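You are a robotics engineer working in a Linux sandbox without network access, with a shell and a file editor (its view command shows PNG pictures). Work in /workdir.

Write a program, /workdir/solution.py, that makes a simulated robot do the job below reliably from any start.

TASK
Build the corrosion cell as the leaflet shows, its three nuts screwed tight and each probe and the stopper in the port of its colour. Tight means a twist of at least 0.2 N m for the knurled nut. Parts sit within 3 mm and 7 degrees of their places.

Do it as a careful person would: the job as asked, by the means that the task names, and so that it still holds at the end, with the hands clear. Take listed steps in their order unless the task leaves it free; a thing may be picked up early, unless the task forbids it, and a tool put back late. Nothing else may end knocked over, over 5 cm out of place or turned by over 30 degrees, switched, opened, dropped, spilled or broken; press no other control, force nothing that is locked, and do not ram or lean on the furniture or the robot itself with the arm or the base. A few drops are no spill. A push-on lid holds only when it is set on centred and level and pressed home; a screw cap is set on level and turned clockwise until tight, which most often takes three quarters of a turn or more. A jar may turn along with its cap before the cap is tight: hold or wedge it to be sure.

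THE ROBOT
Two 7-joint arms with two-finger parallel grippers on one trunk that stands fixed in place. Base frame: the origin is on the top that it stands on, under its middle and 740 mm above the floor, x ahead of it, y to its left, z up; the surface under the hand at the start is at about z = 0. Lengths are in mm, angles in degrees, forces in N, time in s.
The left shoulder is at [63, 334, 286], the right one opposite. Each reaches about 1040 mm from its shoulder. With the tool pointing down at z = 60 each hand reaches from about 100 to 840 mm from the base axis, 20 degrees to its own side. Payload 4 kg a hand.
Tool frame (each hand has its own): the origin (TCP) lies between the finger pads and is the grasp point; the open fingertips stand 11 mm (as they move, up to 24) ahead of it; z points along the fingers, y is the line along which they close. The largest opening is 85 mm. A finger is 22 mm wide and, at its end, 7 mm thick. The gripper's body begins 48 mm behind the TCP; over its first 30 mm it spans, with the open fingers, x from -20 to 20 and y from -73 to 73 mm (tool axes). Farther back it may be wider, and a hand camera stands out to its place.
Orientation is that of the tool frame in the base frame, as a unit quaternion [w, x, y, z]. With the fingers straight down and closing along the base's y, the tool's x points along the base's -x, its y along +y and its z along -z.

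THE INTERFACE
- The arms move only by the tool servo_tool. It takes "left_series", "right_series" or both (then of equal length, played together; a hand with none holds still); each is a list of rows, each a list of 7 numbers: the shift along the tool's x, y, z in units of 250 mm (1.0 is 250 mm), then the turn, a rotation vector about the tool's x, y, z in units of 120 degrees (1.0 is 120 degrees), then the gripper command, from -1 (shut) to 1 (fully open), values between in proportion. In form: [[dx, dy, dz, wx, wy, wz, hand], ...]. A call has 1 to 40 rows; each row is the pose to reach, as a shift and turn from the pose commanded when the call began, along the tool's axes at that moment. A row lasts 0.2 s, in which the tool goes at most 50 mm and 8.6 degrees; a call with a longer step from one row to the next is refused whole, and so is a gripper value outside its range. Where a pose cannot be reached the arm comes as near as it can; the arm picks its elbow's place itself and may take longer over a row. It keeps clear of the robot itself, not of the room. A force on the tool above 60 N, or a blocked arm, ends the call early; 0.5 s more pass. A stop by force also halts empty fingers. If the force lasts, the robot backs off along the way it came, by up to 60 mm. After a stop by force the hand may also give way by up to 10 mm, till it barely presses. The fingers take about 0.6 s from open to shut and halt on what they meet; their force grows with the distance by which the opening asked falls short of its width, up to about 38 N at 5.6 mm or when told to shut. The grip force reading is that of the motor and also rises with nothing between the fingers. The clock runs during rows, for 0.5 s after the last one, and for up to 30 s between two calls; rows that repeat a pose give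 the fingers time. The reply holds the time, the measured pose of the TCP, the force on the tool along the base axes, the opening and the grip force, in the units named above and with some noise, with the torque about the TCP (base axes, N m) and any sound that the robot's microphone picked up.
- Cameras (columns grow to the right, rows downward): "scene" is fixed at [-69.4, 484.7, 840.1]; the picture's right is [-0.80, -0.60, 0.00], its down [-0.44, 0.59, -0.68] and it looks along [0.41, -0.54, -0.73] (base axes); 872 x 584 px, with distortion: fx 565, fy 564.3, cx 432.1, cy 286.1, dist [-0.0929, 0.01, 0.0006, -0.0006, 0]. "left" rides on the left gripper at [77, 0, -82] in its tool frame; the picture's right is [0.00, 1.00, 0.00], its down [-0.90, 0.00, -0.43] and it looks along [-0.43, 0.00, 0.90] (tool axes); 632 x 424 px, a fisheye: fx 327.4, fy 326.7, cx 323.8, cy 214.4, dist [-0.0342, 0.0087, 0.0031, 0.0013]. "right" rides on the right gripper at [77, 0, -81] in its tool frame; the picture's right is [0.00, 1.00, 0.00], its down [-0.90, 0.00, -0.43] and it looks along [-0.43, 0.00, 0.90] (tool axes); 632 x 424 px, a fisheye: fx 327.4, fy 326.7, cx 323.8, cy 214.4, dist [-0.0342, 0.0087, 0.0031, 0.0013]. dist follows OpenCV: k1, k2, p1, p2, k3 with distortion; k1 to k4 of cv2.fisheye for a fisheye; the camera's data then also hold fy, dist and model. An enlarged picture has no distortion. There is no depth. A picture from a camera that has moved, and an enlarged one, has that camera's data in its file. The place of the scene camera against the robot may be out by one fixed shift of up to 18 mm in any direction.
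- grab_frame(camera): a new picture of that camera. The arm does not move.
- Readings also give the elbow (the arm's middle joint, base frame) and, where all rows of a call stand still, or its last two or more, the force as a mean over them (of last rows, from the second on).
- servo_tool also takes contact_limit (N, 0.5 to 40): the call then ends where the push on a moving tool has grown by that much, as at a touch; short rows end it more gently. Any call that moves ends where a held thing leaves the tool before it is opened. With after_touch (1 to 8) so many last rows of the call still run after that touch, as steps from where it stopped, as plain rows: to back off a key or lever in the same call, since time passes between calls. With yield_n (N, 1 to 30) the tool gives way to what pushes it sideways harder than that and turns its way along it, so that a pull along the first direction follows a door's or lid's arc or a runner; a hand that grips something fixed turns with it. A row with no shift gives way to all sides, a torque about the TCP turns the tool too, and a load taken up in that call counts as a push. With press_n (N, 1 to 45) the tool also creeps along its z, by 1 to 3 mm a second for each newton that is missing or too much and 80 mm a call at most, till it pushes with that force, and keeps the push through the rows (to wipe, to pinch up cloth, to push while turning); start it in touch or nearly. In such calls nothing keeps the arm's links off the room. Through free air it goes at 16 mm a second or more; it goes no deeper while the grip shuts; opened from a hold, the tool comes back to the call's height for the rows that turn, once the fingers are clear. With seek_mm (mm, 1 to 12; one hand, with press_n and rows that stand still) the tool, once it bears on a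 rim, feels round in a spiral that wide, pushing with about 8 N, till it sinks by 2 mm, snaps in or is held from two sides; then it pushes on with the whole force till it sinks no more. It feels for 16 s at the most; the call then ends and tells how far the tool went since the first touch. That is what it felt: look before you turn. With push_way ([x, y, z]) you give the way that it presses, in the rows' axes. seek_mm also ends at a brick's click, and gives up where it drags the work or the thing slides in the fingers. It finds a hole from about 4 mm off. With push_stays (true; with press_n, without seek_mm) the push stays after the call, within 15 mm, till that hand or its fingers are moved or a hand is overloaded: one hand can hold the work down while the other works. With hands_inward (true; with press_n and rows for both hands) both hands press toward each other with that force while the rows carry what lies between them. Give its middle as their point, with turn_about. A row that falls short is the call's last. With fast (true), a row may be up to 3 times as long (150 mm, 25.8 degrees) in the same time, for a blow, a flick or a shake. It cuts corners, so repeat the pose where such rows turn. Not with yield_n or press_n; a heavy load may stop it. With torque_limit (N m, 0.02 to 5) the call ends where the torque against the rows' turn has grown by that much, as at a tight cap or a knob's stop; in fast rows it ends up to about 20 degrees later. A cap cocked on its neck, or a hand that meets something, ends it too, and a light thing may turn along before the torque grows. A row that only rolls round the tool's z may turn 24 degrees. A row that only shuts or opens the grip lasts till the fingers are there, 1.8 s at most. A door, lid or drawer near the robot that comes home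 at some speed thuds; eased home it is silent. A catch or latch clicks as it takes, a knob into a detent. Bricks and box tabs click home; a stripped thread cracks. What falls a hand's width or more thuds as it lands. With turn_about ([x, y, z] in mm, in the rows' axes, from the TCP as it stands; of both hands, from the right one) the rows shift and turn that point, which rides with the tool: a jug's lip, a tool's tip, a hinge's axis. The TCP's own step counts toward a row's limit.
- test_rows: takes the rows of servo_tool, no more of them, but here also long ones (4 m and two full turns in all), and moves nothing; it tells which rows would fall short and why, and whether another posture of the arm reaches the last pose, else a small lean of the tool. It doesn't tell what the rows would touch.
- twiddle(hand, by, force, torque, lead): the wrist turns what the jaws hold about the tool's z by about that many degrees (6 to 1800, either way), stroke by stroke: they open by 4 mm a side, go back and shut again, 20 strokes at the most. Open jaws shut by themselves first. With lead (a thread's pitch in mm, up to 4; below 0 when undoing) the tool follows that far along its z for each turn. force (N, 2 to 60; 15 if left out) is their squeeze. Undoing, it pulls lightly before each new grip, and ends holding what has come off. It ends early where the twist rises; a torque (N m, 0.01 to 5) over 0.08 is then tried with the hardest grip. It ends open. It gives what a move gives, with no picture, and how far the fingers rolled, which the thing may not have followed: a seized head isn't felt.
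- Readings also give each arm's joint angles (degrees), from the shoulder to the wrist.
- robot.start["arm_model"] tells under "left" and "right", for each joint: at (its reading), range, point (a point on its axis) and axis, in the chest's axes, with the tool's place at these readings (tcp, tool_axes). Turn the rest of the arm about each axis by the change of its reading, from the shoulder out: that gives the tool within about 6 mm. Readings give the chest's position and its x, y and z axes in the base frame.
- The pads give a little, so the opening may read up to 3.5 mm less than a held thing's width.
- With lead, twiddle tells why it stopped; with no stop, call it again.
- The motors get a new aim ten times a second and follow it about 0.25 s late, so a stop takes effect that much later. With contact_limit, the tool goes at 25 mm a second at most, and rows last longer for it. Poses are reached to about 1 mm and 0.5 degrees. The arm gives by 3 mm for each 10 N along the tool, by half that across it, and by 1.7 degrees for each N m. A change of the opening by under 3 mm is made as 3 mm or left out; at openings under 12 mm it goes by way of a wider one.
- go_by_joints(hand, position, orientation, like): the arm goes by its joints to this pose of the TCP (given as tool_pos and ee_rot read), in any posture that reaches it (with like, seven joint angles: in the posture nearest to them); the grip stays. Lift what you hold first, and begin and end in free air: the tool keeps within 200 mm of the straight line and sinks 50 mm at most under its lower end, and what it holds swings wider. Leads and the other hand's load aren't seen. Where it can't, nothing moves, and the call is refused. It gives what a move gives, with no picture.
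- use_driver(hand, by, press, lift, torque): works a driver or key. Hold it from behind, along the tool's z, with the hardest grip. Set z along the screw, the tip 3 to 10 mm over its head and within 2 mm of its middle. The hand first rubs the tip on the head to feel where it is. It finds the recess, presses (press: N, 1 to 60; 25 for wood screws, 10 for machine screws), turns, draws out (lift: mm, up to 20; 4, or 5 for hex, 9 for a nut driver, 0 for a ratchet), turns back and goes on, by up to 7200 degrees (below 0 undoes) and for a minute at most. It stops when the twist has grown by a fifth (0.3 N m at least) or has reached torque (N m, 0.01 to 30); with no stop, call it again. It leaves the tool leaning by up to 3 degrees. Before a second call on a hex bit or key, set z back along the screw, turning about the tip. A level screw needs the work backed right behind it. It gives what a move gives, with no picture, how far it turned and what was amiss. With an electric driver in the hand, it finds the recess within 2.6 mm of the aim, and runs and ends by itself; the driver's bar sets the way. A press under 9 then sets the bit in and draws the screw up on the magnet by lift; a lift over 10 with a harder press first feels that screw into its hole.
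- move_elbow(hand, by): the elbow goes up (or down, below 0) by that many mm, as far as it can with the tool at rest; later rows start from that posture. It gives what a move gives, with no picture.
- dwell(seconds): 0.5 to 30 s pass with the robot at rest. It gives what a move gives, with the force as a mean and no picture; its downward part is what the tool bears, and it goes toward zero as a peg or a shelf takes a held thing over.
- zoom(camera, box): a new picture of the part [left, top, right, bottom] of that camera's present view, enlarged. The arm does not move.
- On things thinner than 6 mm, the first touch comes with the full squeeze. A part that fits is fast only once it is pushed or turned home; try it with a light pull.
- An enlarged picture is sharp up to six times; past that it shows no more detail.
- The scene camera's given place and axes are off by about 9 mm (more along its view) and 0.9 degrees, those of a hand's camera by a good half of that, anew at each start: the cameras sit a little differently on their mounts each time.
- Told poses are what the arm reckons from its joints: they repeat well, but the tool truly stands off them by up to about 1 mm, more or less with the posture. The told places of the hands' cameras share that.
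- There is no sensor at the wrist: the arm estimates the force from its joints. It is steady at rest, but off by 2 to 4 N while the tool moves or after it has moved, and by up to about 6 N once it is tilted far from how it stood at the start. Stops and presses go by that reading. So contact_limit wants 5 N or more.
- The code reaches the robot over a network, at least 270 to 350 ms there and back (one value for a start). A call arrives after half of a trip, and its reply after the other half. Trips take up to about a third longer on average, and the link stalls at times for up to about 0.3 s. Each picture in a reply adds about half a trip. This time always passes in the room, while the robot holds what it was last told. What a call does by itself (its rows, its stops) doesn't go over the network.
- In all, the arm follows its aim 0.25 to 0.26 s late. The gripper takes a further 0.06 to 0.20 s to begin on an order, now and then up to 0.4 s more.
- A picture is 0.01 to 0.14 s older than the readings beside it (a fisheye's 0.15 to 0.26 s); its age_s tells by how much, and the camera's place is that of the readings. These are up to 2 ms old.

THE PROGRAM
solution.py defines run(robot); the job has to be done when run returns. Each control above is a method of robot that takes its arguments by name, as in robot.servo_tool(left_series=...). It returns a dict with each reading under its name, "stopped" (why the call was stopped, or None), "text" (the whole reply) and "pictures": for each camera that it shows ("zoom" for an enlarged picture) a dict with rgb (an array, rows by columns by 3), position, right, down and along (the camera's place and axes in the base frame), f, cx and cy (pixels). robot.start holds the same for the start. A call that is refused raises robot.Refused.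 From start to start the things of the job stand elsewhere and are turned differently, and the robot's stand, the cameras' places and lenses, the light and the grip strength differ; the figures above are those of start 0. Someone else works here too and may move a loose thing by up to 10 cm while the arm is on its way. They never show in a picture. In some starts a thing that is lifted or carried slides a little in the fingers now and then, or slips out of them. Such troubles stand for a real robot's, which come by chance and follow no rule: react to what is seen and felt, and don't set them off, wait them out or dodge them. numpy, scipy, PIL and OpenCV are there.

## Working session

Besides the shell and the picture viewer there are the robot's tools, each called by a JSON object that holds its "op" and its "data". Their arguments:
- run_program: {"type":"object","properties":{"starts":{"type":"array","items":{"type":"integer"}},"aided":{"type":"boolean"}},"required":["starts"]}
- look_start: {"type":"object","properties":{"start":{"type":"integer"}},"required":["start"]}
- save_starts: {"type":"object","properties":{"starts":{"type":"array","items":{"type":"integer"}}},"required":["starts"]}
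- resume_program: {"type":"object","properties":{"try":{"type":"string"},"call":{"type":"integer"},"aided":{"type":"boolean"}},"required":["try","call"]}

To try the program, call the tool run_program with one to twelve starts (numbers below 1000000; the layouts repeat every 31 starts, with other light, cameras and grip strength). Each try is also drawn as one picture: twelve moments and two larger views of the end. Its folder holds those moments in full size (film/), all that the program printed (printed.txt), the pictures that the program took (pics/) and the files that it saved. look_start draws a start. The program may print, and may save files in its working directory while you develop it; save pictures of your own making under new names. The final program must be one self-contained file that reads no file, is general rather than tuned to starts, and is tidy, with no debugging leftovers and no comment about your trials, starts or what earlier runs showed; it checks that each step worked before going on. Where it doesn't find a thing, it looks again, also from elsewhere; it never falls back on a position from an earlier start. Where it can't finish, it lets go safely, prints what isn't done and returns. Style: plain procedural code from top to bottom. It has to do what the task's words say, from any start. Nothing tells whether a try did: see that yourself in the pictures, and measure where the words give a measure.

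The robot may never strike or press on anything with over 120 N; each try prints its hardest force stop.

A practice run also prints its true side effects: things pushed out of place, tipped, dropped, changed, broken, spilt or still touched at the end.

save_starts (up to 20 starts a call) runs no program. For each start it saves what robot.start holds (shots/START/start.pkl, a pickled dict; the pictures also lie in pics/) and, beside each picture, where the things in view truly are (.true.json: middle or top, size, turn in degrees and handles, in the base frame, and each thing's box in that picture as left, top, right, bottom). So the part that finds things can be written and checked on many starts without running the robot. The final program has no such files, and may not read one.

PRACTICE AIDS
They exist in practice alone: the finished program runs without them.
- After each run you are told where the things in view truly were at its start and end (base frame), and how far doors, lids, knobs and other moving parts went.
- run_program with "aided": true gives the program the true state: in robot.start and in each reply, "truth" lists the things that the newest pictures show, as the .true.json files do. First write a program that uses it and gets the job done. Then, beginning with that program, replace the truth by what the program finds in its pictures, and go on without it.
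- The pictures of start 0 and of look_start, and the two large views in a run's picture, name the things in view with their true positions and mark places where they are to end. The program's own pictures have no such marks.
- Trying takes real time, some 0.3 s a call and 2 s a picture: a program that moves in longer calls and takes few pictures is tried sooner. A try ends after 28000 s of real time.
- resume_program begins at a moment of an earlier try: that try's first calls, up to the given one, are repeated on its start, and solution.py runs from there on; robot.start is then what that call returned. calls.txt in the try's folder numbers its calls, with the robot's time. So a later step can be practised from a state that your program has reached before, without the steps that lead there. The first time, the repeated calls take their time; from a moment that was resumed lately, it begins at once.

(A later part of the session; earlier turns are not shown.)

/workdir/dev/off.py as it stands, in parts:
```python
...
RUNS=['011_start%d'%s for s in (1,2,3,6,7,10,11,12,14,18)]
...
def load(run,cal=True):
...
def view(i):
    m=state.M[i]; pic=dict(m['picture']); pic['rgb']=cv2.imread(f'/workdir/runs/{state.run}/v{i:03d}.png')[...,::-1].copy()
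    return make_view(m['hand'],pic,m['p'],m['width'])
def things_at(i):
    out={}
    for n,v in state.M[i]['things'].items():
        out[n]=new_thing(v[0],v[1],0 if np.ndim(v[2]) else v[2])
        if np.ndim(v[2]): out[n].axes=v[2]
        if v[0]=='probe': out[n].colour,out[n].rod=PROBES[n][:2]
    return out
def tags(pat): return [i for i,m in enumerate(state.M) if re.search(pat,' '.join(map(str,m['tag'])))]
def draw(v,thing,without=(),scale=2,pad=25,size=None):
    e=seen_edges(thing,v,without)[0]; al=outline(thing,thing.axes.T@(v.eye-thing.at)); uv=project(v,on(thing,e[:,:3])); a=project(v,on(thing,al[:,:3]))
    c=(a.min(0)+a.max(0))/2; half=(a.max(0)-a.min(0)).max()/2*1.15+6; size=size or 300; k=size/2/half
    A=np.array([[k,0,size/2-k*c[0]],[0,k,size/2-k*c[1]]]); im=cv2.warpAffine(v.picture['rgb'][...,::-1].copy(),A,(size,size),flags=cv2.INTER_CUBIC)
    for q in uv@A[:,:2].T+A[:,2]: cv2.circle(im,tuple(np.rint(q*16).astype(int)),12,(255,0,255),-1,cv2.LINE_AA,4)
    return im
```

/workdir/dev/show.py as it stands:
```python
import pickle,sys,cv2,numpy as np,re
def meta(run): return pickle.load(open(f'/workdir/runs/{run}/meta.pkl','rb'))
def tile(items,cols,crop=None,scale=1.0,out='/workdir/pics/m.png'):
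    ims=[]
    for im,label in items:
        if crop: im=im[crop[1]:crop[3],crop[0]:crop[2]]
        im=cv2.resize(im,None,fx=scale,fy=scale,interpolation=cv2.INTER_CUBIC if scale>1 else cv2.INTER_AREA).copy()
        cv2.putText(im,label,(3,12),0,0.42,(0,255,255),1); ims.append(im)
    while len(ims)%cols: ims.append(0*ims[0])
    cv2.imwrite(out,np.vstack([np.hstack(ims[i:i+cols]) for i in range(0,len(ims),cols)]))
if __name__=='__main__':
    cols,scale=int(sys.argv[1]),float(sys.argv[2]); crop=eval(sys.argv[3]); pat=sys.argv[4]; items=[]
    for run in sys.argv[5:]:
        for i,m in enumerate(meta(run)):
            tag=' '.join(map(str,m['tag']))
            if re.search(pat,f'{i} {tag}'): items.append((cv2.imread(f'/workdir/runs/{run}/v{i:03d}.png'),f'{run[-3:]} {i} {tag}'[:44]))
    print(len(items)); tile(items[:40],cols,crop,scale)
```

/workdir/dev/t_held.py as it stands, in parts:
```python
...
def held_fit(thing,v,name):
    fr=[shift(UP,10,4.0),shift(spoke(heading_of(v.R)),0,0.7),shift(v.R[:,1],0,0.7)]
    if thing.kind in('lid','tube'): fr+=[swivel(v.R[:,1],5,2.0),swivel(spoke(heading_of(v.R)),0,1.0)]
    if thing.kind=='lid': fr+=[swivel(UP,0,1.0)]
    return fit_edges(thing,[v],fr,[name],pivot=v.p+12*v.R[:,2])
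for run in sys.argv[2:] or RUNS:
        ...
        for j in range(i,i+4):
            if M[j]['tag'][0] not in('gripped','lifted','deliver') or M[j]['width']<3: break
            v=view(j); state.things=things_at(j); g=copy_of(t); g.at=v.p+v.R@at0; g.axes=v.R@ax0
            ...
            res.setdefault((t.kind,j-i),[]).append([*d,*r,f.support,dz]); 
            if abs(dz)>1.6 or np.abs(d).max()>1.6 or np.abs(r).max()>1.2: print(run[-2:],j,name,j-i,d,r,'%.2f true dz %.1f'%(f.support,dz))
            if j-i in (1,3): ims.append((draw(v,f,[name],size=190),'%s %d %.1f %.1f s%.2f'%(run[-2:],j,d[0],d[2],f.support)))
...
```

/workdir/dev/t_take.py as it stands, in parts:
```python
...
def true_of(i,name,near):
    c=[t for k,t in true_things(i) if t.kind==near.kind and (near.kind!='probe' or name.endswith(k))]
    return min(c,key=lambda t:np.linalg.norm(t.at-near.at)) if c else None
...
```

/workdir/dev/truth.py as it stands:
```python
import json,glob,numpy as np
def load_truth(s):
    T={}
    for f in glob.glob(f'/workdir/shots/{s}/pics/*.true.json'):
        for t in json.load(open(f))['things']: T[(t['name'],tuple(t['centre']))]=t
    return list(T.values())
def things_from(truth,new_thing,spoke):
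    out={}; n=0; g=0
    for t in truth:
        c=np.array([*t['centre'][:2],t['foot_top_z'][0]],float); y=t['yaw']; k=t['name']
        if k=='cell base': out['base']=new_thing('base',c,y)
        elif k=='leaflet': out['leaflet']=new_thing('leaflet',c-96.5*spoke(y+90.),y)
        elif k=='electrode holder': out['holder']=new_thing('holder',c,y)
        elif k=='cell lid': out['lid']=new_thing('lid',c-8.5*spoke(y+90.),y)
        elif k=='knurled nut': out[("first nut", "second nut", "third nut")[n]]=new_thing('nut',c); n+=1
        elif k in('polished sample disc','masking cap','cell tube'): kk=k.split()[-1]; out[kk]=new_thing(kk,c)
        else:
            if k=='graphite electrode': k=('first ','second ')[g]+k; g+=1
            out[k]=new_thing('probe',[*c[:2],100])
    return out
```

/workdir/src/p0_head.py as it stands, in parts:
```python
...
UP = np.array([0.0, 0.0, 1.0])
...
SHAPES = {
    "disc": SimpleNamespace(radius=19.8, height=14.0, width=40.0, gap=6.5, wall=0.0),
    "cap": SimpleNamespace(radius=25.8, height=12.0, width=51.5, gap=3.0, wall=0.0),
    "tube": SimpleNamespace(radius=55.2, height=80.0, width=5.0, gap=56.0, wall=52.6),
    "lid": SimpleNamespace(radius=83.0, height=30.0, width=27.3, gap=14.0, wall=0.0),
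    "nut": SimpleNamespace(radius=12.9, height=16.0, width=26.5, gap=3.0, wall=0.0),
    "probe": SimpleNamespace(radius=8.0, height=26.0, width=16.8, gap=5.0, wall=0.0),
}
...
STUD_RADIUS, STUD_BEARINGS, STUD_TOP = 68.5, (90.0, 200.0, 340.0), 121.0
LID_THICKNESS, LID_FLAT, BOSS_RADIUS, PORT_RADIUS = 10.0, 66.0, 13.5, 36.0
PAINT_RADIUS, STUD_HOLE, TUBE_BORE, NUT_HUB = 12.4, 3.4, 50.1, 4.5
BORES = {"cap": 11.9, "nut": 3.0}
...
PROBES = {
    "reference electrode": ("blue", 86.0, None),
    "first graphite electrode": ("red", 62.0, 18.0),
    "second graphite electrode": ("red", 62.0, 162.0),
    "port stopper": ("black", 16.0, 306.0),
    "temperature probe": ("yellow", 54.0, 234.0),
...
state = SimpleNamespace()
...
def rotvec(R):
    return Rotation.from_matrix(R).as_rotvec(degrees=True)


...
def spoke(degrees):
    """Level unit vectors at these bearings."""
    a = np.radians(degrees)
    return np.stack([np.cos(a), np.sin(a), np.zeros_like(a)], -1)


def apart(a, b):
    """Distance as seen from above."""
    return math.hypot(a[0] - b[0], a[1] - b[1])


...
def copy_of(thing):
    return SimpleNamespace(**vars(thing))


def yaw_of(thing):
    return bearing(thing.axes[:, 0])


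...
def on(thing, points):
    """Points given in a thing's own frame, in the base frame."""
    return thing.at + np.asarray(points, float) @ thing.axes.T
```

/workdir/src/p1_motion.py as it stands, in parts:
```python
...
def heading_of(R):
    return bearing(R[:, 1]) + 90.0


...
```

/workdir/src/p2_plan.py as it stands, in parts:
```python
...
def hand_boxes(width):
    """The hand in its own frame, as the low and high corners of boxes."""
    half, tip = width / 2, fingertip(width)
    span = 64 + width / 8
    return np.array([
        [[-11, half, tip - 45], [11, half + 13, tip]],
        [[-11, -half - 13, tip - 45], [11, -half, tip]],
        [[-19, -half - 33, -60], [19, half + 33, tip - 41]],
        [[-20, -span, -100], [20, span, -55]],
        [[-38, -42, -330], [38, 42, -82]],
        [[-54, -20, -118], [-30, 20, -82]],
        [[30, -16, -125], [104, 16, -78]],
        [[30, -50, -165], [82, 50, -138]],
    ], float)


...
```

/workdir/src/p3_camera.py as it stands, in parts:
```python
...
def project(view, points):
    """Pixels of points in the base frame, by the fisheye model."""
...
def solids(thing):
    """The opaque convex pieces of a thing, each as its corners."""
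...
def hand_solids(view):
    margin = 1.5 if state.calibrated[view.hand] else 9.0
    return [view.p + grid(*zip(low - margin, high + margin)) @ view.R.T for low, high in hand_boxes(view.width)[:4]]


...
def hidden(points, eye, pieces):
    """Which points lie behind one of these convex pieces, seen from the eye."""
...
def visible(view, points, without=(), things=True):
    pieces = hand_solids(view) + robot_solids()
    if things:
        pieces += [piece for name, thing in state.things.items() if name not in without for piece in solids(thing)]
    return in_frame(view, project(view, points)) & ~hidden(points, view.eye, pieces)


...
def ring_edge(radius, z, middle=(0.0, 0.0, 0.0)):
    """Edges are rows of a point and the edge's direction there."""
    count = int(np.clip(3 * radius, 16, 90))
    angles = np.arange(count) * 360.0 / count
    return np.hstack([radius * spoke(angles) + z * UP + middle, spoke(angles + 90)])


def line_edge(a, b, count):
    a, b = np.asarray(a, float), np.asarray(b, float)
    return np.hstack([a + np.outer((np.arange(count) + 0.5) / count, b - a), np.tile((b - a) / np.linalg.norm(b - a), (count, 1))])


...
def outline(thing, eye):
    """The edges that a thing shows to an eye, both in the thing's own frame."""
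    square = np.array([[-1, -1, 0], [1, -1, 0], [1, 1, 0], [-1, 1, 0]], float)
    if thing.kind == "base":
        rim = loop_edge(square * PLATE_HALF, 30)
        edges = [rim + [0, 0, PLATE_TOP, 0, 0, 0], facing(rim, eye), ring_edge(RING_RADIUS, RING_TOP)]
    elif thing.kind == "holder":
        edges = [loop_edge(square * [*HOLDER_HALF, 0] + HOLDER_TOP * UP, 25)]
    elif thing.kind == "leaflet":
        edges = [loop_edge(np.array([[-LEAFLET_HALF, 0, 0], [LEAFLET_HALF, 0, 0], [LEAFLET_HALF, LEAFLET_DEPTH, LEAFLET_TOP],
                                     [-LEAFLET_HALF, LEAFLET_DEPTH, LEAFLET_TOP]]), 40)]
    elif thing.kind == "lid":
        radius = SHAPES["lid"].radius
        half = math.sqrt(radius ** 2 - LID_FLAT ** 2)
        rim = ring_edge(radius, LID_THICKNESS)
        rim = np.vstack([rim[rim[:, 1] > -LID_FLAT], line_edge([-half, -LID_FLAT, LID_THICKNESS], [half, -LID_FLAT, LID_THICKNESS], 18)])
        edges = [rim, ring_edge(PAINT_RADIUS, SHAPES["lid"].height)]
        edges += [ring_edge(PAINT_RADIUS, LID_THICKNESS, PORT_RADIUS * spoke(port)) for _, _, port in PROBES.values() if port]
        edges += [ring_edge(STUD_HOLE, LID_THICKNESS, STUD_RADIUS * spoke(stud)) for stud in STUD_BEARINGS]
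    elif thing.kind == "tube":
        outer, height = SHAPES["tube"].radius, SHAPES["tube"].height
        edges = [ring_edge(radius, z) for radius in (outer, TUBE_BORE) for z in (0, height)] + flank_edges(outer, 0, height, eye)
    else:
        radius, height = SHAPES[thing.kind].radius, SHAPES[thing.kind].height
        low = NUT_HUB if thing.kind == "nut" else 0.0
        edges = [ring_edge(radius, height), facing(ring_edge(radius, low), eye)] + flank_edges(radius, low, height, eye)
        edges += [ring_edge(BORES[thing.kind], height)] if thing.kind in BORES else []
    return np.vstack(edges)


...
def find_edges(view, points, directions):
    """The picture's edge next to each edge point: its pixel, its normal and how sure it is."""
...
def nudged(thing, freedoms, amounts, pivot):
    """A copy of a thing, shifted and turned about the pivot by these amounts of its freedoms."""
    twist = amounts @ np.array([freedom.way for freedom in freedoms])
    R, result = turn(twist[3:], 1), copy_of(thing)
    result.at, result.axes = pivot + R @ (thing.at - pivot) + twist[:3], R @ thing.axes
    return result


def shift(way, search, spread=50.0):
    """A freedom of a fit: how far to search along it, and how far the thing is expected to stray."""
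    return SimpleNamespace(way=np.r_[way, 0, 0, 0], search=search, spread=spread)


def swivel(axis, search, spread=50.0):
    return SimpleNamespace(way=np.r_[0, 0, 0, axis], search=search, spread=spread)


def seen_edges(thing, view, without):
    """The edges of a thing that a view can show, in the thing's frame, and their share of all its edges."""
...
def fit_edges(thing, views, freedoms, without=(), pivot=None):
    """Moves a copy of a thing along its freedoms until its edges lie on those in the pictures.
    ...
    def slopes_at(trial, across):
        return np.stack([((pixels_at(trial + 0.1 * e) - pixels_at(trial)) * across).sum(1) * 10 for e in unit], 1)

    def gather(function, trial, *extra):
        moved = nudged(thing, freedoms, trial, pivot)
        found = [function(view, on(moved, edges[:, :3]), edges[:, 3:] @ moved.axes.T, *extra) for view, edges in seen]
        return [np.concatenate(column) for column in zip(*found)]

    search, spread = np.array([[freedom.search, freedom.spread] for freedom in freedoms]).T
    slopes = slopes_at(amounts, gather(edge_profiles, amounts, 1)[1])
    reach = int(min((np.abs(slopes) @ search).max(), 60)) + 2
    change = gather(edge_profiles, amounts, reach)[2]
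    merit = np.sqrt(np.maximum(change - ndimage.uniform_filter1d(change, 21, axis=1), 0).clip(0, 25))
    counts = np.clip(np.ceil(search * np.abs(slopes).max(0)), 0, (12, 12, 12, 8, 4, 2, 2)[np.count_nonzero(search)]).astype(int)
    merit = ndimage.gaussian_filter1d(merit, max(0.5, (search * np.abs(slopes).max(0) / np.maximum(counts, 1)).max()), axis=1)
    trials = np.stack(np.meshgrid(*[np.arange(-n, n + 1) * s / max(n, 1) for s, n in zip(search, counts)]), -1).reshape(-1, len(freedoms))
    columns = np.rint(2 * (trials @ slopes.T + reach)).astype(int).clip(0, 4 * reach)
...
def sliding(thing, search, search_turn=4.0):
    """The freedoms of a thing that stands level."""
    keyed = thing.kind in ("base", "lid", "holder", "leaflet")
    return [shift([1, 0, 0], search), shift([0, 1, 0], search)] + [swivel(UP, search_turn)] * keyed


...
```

```bash
cd /workdir && cat > dev/t_bundle.py <<'EOF'
exec(open('/workdir/dev/t_take.py').read())
def lid_edges(q):
    R,zr,fl,pr,pz,pp,hr,hz,hh,bz,bp=q; half=50.3
    rim=ring_edge(83,0); rim=rim[rim[:,1]>-66]; rim[:,:3]=rim[:,:3]*R/83+zr*UP
    e=[rim,line_edge([-half,-fl,zr],[half,-fl,zr],18)]
    def ring(r,z,m): a=np.arange(30)*12.; return np.hstack([r*spoke(a)+z*UP+m,spoke(a+90)])
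    e+=[ring(bp,bz,0)]+[ring(pp,pz,pr*spoke(a)) for _,_,a in PROBES.values() if a]+[ring(hh,hz,hr*spoke(a))[::2] for a in STUD_BEARINGS]
    return np.vstack(e)
def drum_edges(q,eye):
    r,h,r0,z0=q; a=np.arange(48)*7.5; top=np.hstack([r*spoke(a)+h*UP,spoke(a+90)]); k=spoke(a)@(eye/np.hypot(*eye[:2]))>0.45
    return np.vstack([top,np.hstack([r0*spoke(a)+z0*UP,spoke(a+90)])[k]])
def bundle(pat,fn,q0,names):
    q0=np.array(q0,float); N=np.diag([1e-2]*len(q0)); b=np.zeros(len(q0))
    for run in RUNS:
        M=load(run)
        if run.endswith('14'): continue
        for i in tags(pat+' 45')[:5]:
            if i+1>=len(M) or M[i+1]['tag'][0]!='take' or M[i+1]['tag'][2]!=0: continue
            name=M[i]['tag'][1]; state.things=things_at(i); T=true_of(i,name,state.things[name]); rows=[]; rhs=[]
            vs=[view(i),view(i+1)]; f=fit_edges(T,vs,sliding(T,4),[name]); fr=sliding(f,0)
            for v in vs:
                eye=f.axes.T@(v.eye-f.at); E=lambda q:fn(q) if fn is lid_edges else fn(q,eye)
                e=E(q0); p=on(f,e[:,:3]); ok=visible(v,p,[name])
                if fn is lid_edges: ok&=~hidden(p,v.eye,solids(f)[1:])
                found,ac,sure=find_edges(v,p[ok],e[ok,3:]@f.axes.T); px=project(v,p[ok]); miss=((found-px)*ac).sum(1)
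                J=[((project(v,on(f,E(q0+.1*u)[ok,:3]))-px)*ac).sum(1)*10 for u in np.eye(len(q0))]
                J+=[((project(v,on(nudged(f,fr,.1*u,f.at),e[ok,:3]))-px)*ac).sum(1)*10 for u in np.eye(len(fr))]
                w=np.sqrt(sure/(1+(miss/1.5)**2)); rows.append(np.array(J).T*w[:,None]); rhs.append(miss*w)
            A=np.vstack(rows); y=np.concatenate(rhs); n=len(q0); P=A[:,n:]; Q=A[:,:n]-P@np.linalg.lstsq(P,A[:,:n],rcond=None)[0]
            N+=Q.T@Q; b+=Q.T@y
    print(pat,dict(zip(names.split(),(q0+np.linalg.solve(N,b)).round(2).tolist())))
bundle('^take lid',lid_edges,[83,10,66,36,10,12.4,68.5,10,3.4,30,12.4],'R zr flat pr pz paint hr hz hole bz bpaint')
bundle('^take .*(electrode|stopper|probe|gas tube)',drum_edges,[8,26,8,0],'r h r0 z0')
bundle('^take disc',drum_edges,[19.8,14,19.8,0],'r h r0 z0')
bundle('^take cap',drum_edges,[25.8,12,25.8,0],'r h r0 z0')
bundle('^take .*nut',drum_edges,[12.9,16,12.9,4.5],'r h r0 z0')
EOF
python3 dev/t_bundle.py
```

```text
^take lid {'R': 83.47, 'zr': 11.77, 'flat': 65.78, 'pr': 35.85, 'pz': 11.94, 'paint': 12.27, 'hr': 68.74, 'hz': 10.84, 'hole': 3.36, 'bz': 31.83, 'bpaint': 12.24}
^take .*(electrode|stopper|probe|gas tube) {'r': 7.96, 'h': 26.41, 'r0': 8.21, 'z0': 0.33}
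^take disc {'r': 19.59, 'h': 14.34, 'r0': 19.62, 'z0': 0.44}
^take cap {'r': 25.95, 'h': 12.56, 'r0': 25.71, 'z0': 0.7}
^take .*nut {'r': 12.8, 'h': 16.51, 'r0': 13.18, 'z0': 5.82}
```

```bash
cd /workdir && grep -A1 '^## .* \(take lid 45\|after lid\|gripped lid\|after tube\|after cap\)' runs/011_start{1,2,3}/log.txt | grep truth | cut -c1-150; python3 - <<'EOF'
import sys; sys.path.insert(0,'/workdir/dev')
from truth import *
for t in load_truth(0): print(t['name'],t['size'],t['foot_top_z'])
EOF
python3 dev/show.py 3 1.2 '(130,60,510,424)' 'set lid|set first nut|set gas' 011_start1
```

```text
runs/011_start1/log.txt-   truth 37 [([129.0, -140.0, 6.0], -71.0, 0, [0.0, 12.0])]
runs/011_start1/log.txt-   truth 45 [([325.0, 162.0, 25.0], -12.0, 0, [19.0, 31.0])]
runs/011_start1/log.txt-   truth 53 [([325.0, 162.0, 54.0], 37.0, 0, [14.0, 94.0])]
runs/011_start1/log.txt-   truth 55 [([454.0, 487.0, 15.0], -54.0, 0, [0.0, 30.0])]
runs/011_start1/log.txt-   truth 57 [([454.0, 487.0, 15.0], -54.0, 0, [0.0, 30.0])]
runs/011_start1/log.txt-   truth 63 [([328.0, 171.0, 109.0], -23.0, 0, [94.0, 124.0])]
runs/011_start2/log.txt-   truth 47 [([391.0, 120.0, 6.0], -114.0, 0, [0.0, 12.0])]
runs/011_start2/log.txt-   truth 55 [([203.0, 44.0, 25.0], -144.0, 0, [19.0, 31.0])]
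runs/011_start2/log.txt-   truth 63 [([203.0, 45.0, 54.0], -47.0, 0, [14.0, 94.0])]
runs/011_start2/log.txt-   truth 65 [([486.0, 277.0, 15.0], 114.0, 0, [0.0, 30.0])]
runs/011_start2/log.txt-   truth 67 [([486.0, 277.0, 15.0], 114.0, 0, [0.0, 30.0])]
runs/011_start2/log.txt-   truth 72 [([211.0, 44.0, 109.0], -90.0, 0, [94.0, 124.0])]
runs/011_start3/log.txt-   truth 37 [([296.0, -236.0, 25.0], 12.0, 0, [19.0, 31.0])]
runs/011_start3/log.txt-   truth 48 [([295.0, -236.0, 54.0], -8.0, 0, [14.0, 94.0])]
runs/011_start3/log.txt-   truth 50 [([536.0, 61.0, 15.0], -54.0, 0, [0.0, 30.0])]
runs/011_start3/log.txt-   truth 52 [([536.0, 61.0, 15.0], -54.0, 0, [0.0, 30.0])]
runs/011_start3/log.txt-   truth 57 [([304.0, -234.0, 109.0], -72.0, 0, [94.0, 124.0])]
cell base [170.0, 170.0, 121.0] [0.0, 121.0]
polished sample disc [40.0, 40.0, 14.0] [0.0, 14.0]
masking cap [51.0, 51.0, 12.0] [0.0, 12.0]
cell tube [109.0, 109.0, 80.0] [0.0, 80.0]
cell lid [166.0, 149.0, 30.0] [0.0, 30.0]
graphite electrode [17.0, 17.0, 91.0] [38.0, 129.0]
graphite electrode [17.0, 17.0, 91.0] [38.0, 129.0]
gas tube [17.0, 17.0, 104.0] [30.0, 134.0]
temperature probe [17.0, 17.0, 83.0] [46.0, 129.0]
port stopper [17.0, 17.0, 42.0] [84.0, 126.0]
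reference electrode [17.0, 17.0, 115.0] [14.0, 129.0]
knurled nut [26.0, 26.0, 16.0] [0.0, 16.0]
knurled nut [26.0, 26.0, 16.0] [0.0, 16.0]
knurled nut [26.0, 26.0, 16.0] [0.0, 16.0]
electrode holder [164.0, 110.0, 100.0] [0.0, 100.0]
leaflet [420.0, 193.0, 265.0] [0.0, 265.0]
3
```

```bash
cd /workdir && python3 - <<'EOF'
p='src/p0_head.py'; s=open(p).read()
s=s.replace('"disc": SimpleNamespace(radius=19.8,','"disc": SimpleNamespace(radius=19.65,').replace('"probe": SimpleNamespace(radius=8.0','"probe": SimpleNamespace(radius=8.15').replace('"lid": SimpleNamespace(radius=83.0','"lid": SimpleNamespace(radius=83.4')
s=s.replace('PAINT_RADIUS, STUD_HOLE, TUBE_BORE, NUT_HUB = 12.4, 3.4, 50.1, 4.5','PAINT_RADIUS, PAINT_RISE, STUD_HOLE, TUBE_BORE, NUT_HUB = 12.3, 1.7, 3.4, 50.1, 5.2').replace('= 10.0, 66.0, 13.5, 36.0','= 10.0, 65.8, 13.5, 35.9')
open(p,'w').write(s)
p='src/p3_camera.py'; s=open(p).read()
s=s.replace('''for stud in STUD_BEARINGS]
    elif thing.kind == "tube":''','''for stud in STUD_BEARINGS]
        edges = [edge + [0, 0, PAINT_RISE, 0, 0, 0] for edge in edges]
    elif thing.kind == "tube":''')
s=s.replace('hand_boxes(view.width)[:4]','hand_boxes(view.width)[:5]')
open(p,'w').write(s)
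p='src/p2_plan.py'; s=open(p).read()
s=s.replace('''        [[-19, -half - 33, -60], [19, half + 33, tip - 41]],
''','''        [[-19, 0.7 * half, -60], [19, half + 33, tip - 41]],
        [[-19, -half - 33, -60], [19, -0.7 * half, tip - 41]],
''')
open(p,'w').write(s)
p='dev/t_held.py'; s=open(p).read()
s=s.replace("if M[j]['tag'][0] not in","if j>=len(M) or M[j]['tag'][0] not in").replace("    return fit_edges(thing,[v],fr,[name],pivot=v.p+12*v.R[:,2])","""    f=fit_edges(thing,[v],fr,[name],pivot=v.p+12*v.R[:,2])
    return f""").replace("if abs(dz)>1.6 or np.abs(d).max()>1.6 or np.abs(r).max()>1.2:","if abs(dz)>2.6 or abs(d[2]-dz)>2.2 or abs(d[0])>1.3 or np.abs(r).max()>1.3:")
open(p,'w').write(s)
EOF
python3 dev/t_held.py '' | cut -c1-170
```

```text
t1 48 tube 0 [-1.63  0.52 -0.1 ] [-0.19 -1.07 -0.  ] 0.29 true dz 0.0
t1 49 tube 1 [-1.48  0.08  0.49] [-0.01 -0.99 -0.  ] 0.40 true dz 1.6
t1 50 tube 2 [-1.53  0.45  0.36] [-0.12 -0.95  0.  ] 0.47 true dz 0.1
t1 51 tube 3 [-1.35  0.71 -0.11] [-0.41 -0.89  0.  ] 0.44 true dz 1.1
t2 60 tube 2 [-1.47  0.13  0.34] [ 0.1  -0.79  0.  ] 0.47 true dz 0.7
t2 61 tube 3 [-1.31  0.37  0.11] [ 0.04 -0.66  0.  ] 0.52 true dz 0.5
t2 177 gas tube 0 [ 0.64  0.15 -3.09] [0. 0. 0.] 0.41 true dz 0.0
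t2 179 gas tube 2 [ 0.51 -0.2  -2.4 ] [0. 0. 0.] 0.62 true dz -0.2
t3 172 gas tube 2 [ 0.97  0.21 -1.6 ] [0. 0. 0.] 0.64 true dz 1.3
t3 173 gas tube 3 [ 0.84  0.23 -1.55] [0. 0. 0.] 0.46 true dz 1.3
t7 59 tube 2 [0.1  0.67 2.71] [-0.12 -0.35 -0.  ] 0.52 true dz 3.0
t7 60 tube 3 [0.24 0.9  2.49] [-0.11 -0.3  -0.  ] 0.61 true dz 3.4
10 63 tube 3 [4.23 0.55 2.77] [-0.13  3.41 -0.  ] 0.32 true dz 0.3
10 71 lid 2 [-1.03 -0.83  5.12] [ 0.05 -2.55 -2.1 ] 0.81 true dz 9.8
10 72 lid 3 [-1.34 -0.63  6.3 ] [ 0.16 -2.88  0.5 ] 0.40 true dz 12.0
11 88 second nut 1 [-0.11  0.93  1.65] [0. 0. 0.] 0.91 true dz 2.8
11 90 second nut 3 [-0.21  0.92  1.81] [0. 0. 0.] 0.99 true dz 2.9
11 100 third nut 3 [0.11 0.42 2.86] [0. 0. 0.] 0.79 true dz 4.2
11 139 first graphite electrode 0 [-0.59  0.5   2.45] [0. 0. 0.] 0.29 true dz 0.0
11 141 first graphite electrode 2 [-0.53  0.94  2.22] [0. 0. 0.] 0.46 true dz 0.0
11 171 gas tube 0 [ 0.53  0.53 -2.3 ] [0. 0. 0.] 0.43 true dz 0.0
11 174 gas tube 3 [ 1.05  0.33 -3.04] [0. 0. 0.] 0.58 true dz -0.1
12 131 temperature probe 0 [ 0.6  -0.29 -2.29] [0. 0. 0.] 0.35 true dz 0.0
12 139 gas tube 0 [ 1.1   0.34 -3.5 ] [0. 0. 0.] 0.39 true dz 0.0
12 140 gas tube 1 [ 0.69  0.17 -2.79] [0. 0. 0.] 0.41 true dz 0.6
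18 27 disc 3 [ 1.06 -0.07  3.55] [0. 0. 0.] 0.70 true dz 4.0
18 42 cap 2 [ 1.79 -0.14  0.85] [0. 0. 0.] 0.62 true dz 0.8
18 43 cap 3 [ 1.78 -0.18  0.96] [0. 0. 0.] 0.55 true dz 0.8
18 159 port stopper 2 [ 0.1  -0.35  2.42] [0. 0. 0.] 0.65 true dz 3.1
18 160 port stopper 3 [-0.09 -0.56  2.68] [0. 0. 0.] 0.52 true dz 3.0
18 173 gas tube 0 [ 0.7   0.06 -2.76] [0. 0. 0.] 0.44 true dz 0.0
18 174 gas tube 1 [ 0.81 -0.02 -2.85] [0. 0. 0.] 0.62 true dz -0.4
18 175 gas tube 2 [ 0.98  0.15 -3.01] [0. 0. 0.] 0.81 true dz 0.0
18 176 gas tube 3 [ 0.97  0.19 -3.03] [0. 0. 0.] 0.80 true dz 0.2
('cap', 0) 14 mean [ 0.29  0.26 -0.96  0.    0.    0.    0.86] sd [0.22 0.7  0.24 0.   0.   0.  ] minsup 0.81
('cap', 1) 14 mean [ 0.2   0.23 -0.96  0.    0.    0.    0.79] sd [0.23 0.69 0.26 0.   0.   0.  ] minsup 0.71
('cap', 2) 12 mean [ 0.45  0.17 -0.82  0.    0.    0.    0.78] sd [0.5  0.57 0.57 0.   0.   0.  ] minsup 0.62
('cap', 3) 12 mean [ 0.61  0.16 -1.03  0.    0.    0.    0.84] sd [0.44 0.58 0.69 0.   0.   0.  ] minsup 0.55
('disc', 0) 17 mean [-0.1   0.21 -0.43  0.    0.    0.    0.73] sd [0.2  0.4  0.24 0.   0.   0.  ] minsup 0.53
('disc', 1) 15 mean [-0.25  0.19 -0.27  0.    0.    0.    0.86] sd [0.22 0.45 0.3  0.   0.   0.  ] minsup 0.6
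('disc', 2) 14 mean [-0.19  0.21 -0.31  0.    0.    0.    0.75] sd [0.3  0.39 0.35 0.   0.   0.  ] minsup 0.57
('disc', 3) 13 mean [ 0.16  0.24 -0.68  0.    0.    0.    0.76] sd [0.26 0.42 0.25 0.   0.   0.  ] minsup 0.49
('lid', 0) 11 mean [-0.1  -0.2   0.04 -0.11 -0.14  0.02  0.93] sd [0.23 0.49 0.19 0.08 0.08 0.19] minsup 0.88
('lid', 1) 10 mean [-0.11 -0.09  0.03 -0.13 -0.12  0.05  0.92] sd [0.24 0.39 0.2  0.08 0.08 0.27] minsup 0.88
('lid', 2) 8 mean [-0.12 -0.01 -0.01 -0.13 -0.12  0.08  0.93] sd [0.26 0.32 0.22 0.05 0.11 0.31] minsup 0.91
('lid', 3) 8 mean [-0.11 -0.01 -0.02 -0.13 -0.11  0.09  0.93] sd [0.26 0.32 0.23 0.05 0.11 0.32] minsup 0.91
('nut', 0) 33 mean [-0.08  0.25 -0.48  0.    0.    0.    0.79] sd [0.11 0.41 0.19 0.   0.   0.  ] minsup 0.64
('nut', 1) 32 mean [-0.01  0.23 -0.57  0.    0.    0.    0.85] sd [0.14 0.4  0.22 0.   0.   0.  ] minsup 0.71
('nut', 2) 29 mean [-0.04  0.26 -0.46  0.    0.    0.    0.82] sd [0.18 0.39 0.26 0.   0.   0.  ] minsup 0.65
('nut', 3) 28 mean [ 0.01  0.25 -0.5   0.    0.    0.    0.82] sd [0.17 0.39 0.29 0.   0.   0.  ] minsup 0.66
('probe', 0) 48 mean [ 0.15  0.19 -0.67  0.    0.    0.    0.55] sd [0.29 0.4  0.93 0.   0.   0.  ] minsup 0.25
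('probe', 1) 48 mean [ 0.16  0.22 -0.54  0.    0.    0.    0.63] sd [0.28 0.45 0.78 0.   0.   0.  ] minsup 0.28
('probe', 2) 47 mean [ 0.12  0.2  -0.42  0.    0.    0.    0.63] sd [0.3  0.41 0.76 0.   0.   0.  ] minsup 0.21
('probe', 3) 47 mean [ 0.15  0.24 -0.52  0.    0.    0.    0.62] sd [0.35 0.43 0.92 0.   0.   0.  ] minsup 0.26
('tube', 0) 10 mean [-0.44  0.1  -0.36  0.04 -0.21  0.    0.35] sd [0.71 0.28 0.29 0.13 0.41 0.  ] minsup 0.25
('tube', 1) 8 mean [-0.33  0.21 -0.34 -0.01 -0.24  0.    0.44] sd [0.64 0.25 0.3  0.09 0.34 0.  ] minsup 0.33
('tube', 2) 8 mean [-0.54  0.19 -0.08 -0.02 -0.23  0.    0.5 ] sd [0.75 0.28 0.49 0.11 0.46 0.  ] minsup 0.43
('tube', 3) 7 mean [ 0.24  0.28  0.15 -0.05  0.27 -0.    0.51] sd [1.79 0.33 1.1  0.2  1.34 0.  ] minsup 0.32
```

```bash
cd /workdir && cat > /tmp/a.py <<'EOF'
exec(open('/workdir/dev/t_take.py').read())
M=load('011_start10'); ims=[]
state.things=things_at(69); t=state.things['lid']; t=fit_edges(t,[view(68)],sliding(t,5),['lid']); v=view(69); at0=v.R.T@(t.at-v.p); ax0=v.R.T@t.axes
for j in (70,71,72,73):
    v=view(j); state.things=things_at(j); g=copy_of(t); g.at=v.p+v.R@at0; g.axes=v.R@ax0; f=g; x=spoke(heading_of(v.R))
    for k in range(3):
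        t0=time.time()
        f=fit_edges(f,[v],[shift(UP,10,8),shift(x,0,2),shift(v.R[:,1],0,1),swivel(v.R[:,1],6,4),swivel(x,0,2),swivel(UP,6,4)],['lid'],pivot=v.p+20*v.R[:,2])
        print(j,k,v.R.T@(f.at-g.at),v.R.T@rotvec(f.axes@g.axes.T),'%.2f %.2fs'%(f.support,time.time()-t0))
    print([(t['centre'],t['yaw'],t['tilt'],t['foot_top_z']) for t in M[j]['truth'] if t['name']=='cell lid'],yaw_of(f),f.at,M[j]['width'])
    ims.append((draw(v,f,['lid'],size=380),str(j)))
tile(ims,4)
EOF
python3 /tmp/a.py
```

```text
Traceback (most recent call last):
  File "/tmp/a.py", line 8, in <module>
    f=fit_edges(f,[v],[shift(UP,10,8),shift(x,0,2),shift(v.R[:,1],0,1),swivel(v.R[:,1],6,4),swivel(x,0,2),swivel(UP,6,4)],['lid'],pivot=v.p+20*v.R[:,2])
  File "p3_camera.py", line 255, in fit_edges
ValueError: Integers to negative integer powers are not allowed.
```

View /workdir/pics/m.png

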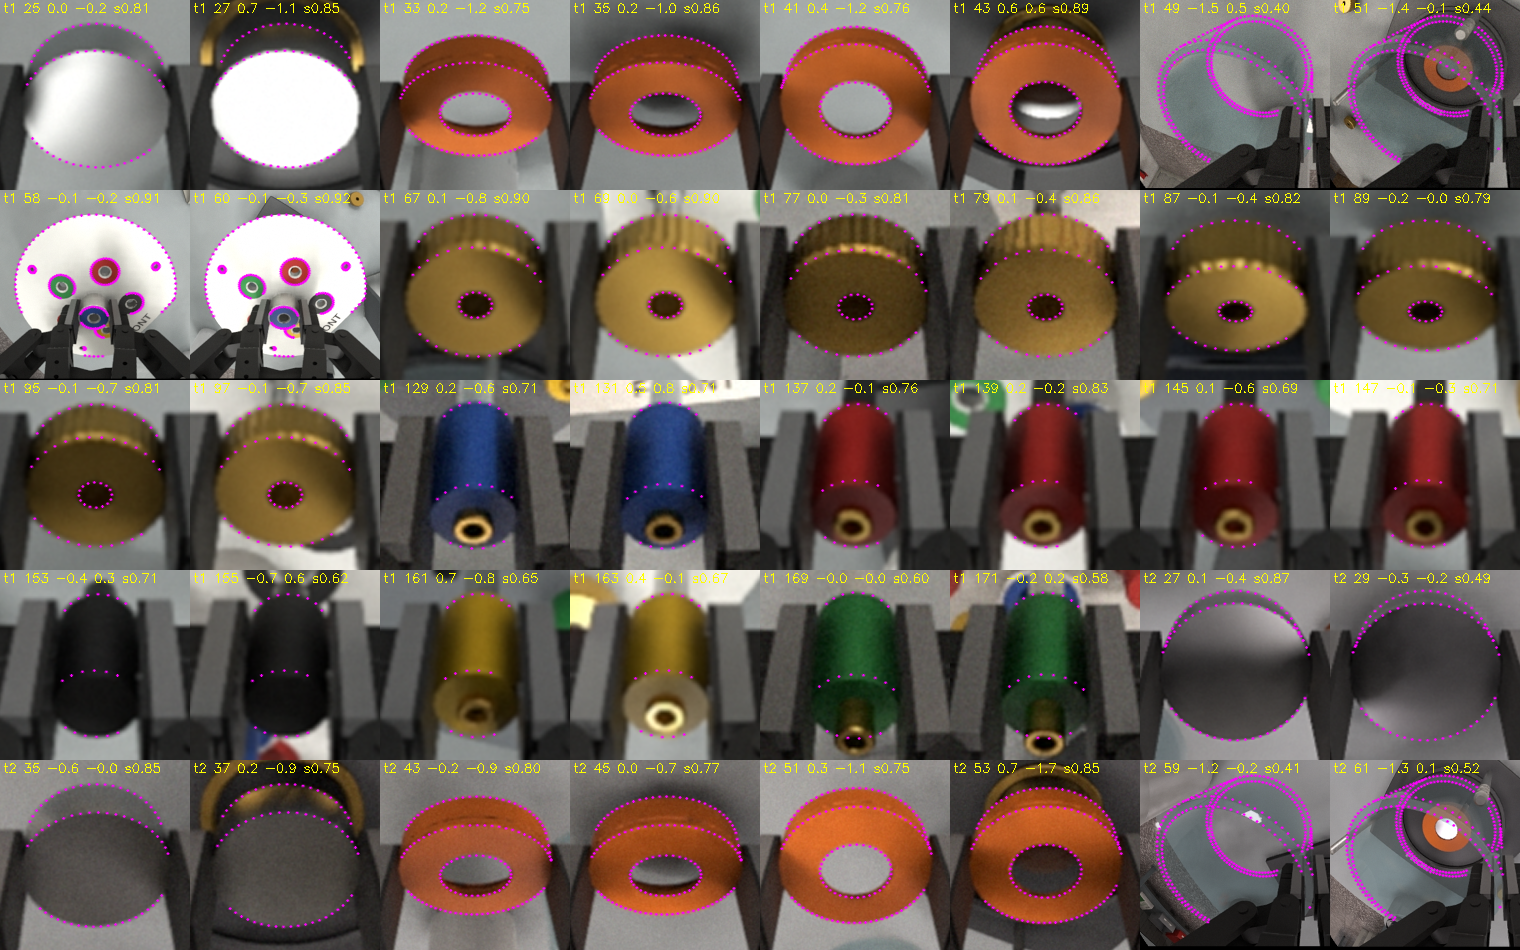

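```bash
cd /workdir && sed -i 's/search, spread = np.array(\[\[freedom.search, freedom.spread\] for freedom in freedoms\]).T/search, spread = np.array([[freedom.search, freedom.spread] for freedom in freedoms], float).T/' src/p3_camera.py && python3 /tmp/a.py
```

```text
70 0 [ 0.06 -0.85  0.07] [-0.14  0.   -0.07] 0.95 0.03s
70 1 [ 0.06 -0.87  0.06] [-0.17 -0.01 -0.07] 0.96 0.03s
70 2 [ 0.06 -0.87  0.06] [-0.17 -0.   -0.07] 0.96 0.02s
[([429.0, 210.0, 125.0], -90.0, 0, [110.0, 140.0])] -90.24576460012482 [421.4  209.82 110.04] 28.0
71 0 [-1.05 -0.85  5.04] [-0.12 -2.81 -2.53] 0.96 0.03s
71 1 [-1.05 -0.86  5.04] [-0.13 -2.84 -2.55] 0.95 0.03s
71 2 [-1.05 -0.86  5.04] [-0.13 -2.84 -2.55] 0.95 0.03s
[([278.0, -50.0, 180.0], 178.0, 3, [161.0, 199.0])] 178.00123806647605 [278.66 -41.16 165.77] 28.0
72 0 [-1.38 -0.85  6.11] [-0.11 -3.56 -3.99] 0.97 0.03s
72 1 [-1.4  -0.86  6.08] [-0.11 -3.65 -4.  ] 0.96 0.03s
72 2 [-1.4  -0.86  6.09] [-0.11 -3.65 -4.  ] 0.96 0.03s
[([278.0, -49.0, 149.0], 177.0, 4, [129.0, 170.0])] 177.4058908914568 [279.24 -40.08 134.92] 27.6
73 0 [-1.13 -0.85  6.15] [-0.1  -2.91 -3.88] 0.88 0.03s
73 1 [-1.15 -0.86  6.12] [-0.12 -3.01 -3.95] 0.90 0.03s
73 2 [-1.15 -0.86  6.12] [-0.12 -3.01 -3.95] 0.90 0.03s
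[([278.0, -49.0, 112.0], 176.0, 3, [93.0, 131.0])] 176.2531480303733 [279.34 -40.66  97.09] 27.6
```

```bash
cd /workdir && cat > /tmp/a.py <<'EOF'
exec(open('/workdir/dev/t_take.py').read())
rng=np.random.default_rng(1); res={}
for run in RUNS:
    M=load(run)
    for i in tags('^take|^after|^stand|^deliver|^study'):
        tag=M[i]['tag']; name=tag[1]; state.things=things_at(i)
        if run.endswith('14') and i>100: continue
        wo=[name]
        if tag[0]=='deliver':
            held=name; name='lid' if state.things[held].kind in('probe','nut') else 'base'; wo=[name]
            if apart(state.things[name].at,M[i]['p'])>130: continue
            h=true_of(i,held,state.things[held])
            if h is not None: state.things[held]=h
            if held=='lid': continue
        T=true_of(i,name,state.things[name])
        if T is None or apart(T.at,state.things[name].at)>10: continue
        v=view(i); f=fit_edges(T,[v],sliding(T,8),wo); key=(T.kind,tag[0]+(' '+state.things[held].kind if tag[0]=='deliver' else ''))
        r=res.setdefault(key,[[],[],[]]); r[0].append(f.support); r[2].append(apart(f.at,T.at))
        if tag[0]=='take' or key[0]=='base':
          for k in range(2):
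            g=copy_of(T); g.at=T.at+rng.uniform(15,100)*spoke(rng.uniform(0,360)); f=fit_edges(g,[v],sliding(g,8),wo)
            if apart(f.at,T.at)>3: r[1].append(f.support)
for k,(a,b,c) in sorted(res.items()): print(k,len(a),'true',np.percentile(a,[0,5,50]),'err',np.percentile(c,[50,100]),'false',np.percentile(b,[50,95,100]) if b else '')
EOF
python3 /tmp/a.py
```

```text
('base', 'deliver cap') 18 true [0.89 0.91 0.95] err [0.73 1.85] false [0.21 0.41 0.45]
('base', 'deliver disc') 20 true [0.86 0.9  0.96] err [0.61 1.73] false [0.14 0.34 0.39]
('base', 'deliver tube') 19 true [0.84 0.88 0.93] err [0.7  1.04] false [0.18 0.35 0.36]
('base', 'study') 11 true [0.84 0.86 0.92] err [0.79 1.84] false [0.15 0.34 0.4 ]
('cap', 'after') 13 true [0.78 0.78 0.85] err [0.79 1.68] false 
('cap', 'take') 29 true [0.87 0.91 0.94] err [0.71 2.13] false [0.1  0.26 0.31]
('disc', 'after') 14 true [0.64 0.64 0.73] err [0.45 1.96] false 
('disc', 'take') 34 true [0.6  0.63 0.83] err [0.69 2.18] false [0.09 0.21 0.25]
('lid', 'after') 9 true [0.94 0.95 0.96] err [0.79 1.79] false 
('lid', 'deliver nut') 50 true [0.   0.65 0.88] err [0.98 1.87] false 
('lid', 'deliver probe') 96 true [0.79 0.82 0.93] err [1.01 1.84] false 
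('lid', 'take') 22 true [0.96 0.97 0.99] err [1.02 1.33] false [0.15 0.22 0.24]
('nut', 'after') 31 true [0.69 0.73 0.83] err [0.61 1.85] false 
('nut', 'stand') 123 true [0.58 0.64 0.75] err [0.6  2.62] false 
('nut', 'take') 67 true [0.58 0.65 0.9 ] err [0.7  1.89] false [0.08 0.23 0.42]
('probe', 'after') 48 true [0.32 0.35 0.5 ] err [ 1.27 11.49] false 
('probe', 'take') 96 true [0.65 0.71 0.83] err [0.75 2.02] false [0.13 0.3  0.96]
('tube', 'after') 9 true [0.5  0.5  0.55] err [0.43 0.68] false 
('tube', 'take') 21 true [0.35 0.37 0.44] err [0.71 1.01] false [0.07 0.13 0.15]
```

```bash
cd /workdir && cat > /tmp/a.py <<'EOF'
exec(open('/workdir/dev/t_take.py').read())
ims=[]
for run in RUNS:
    M=load(run)
    if run.endswith('14'): continue
    for i in tags('^after .*(electrode|stopper|probe|gas tube)|^deliver .*nut'):
        tag=M[i]['tag']; name=tag[1]; state.things=things_at(i)
        if tag[0]=='deliver':
            state.things[name]=true_of(i,name,state.things[name]); name='lid'
            if apart(state.things[name].at,M[i]['p'])>130: continue
        T=true_of(i,name,state.things[name])
        if T is None: continue
        v=view(i); f=fit_edges(T,[v],sliding(T,8),[name])
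        if (name=='lid' and f.support<0.7) or (name!='lid' and (f.support<0.42 or apart(f.at,T.at)>2)): ims.append((draw(v,f,[name],size=250) if f.support else cv2.resize(v.picture['rgb'][...,::-1],(250,250)),'%s %d %.2f %.1f sh%.2f'%(run[-2:],i,f.support,apart(f.at,T.at),seen_edges(T,v,[name])[1])))
tile(ims[:18],6)
EOF
python3 /tmp/a.py
```

```text
(no output)
```

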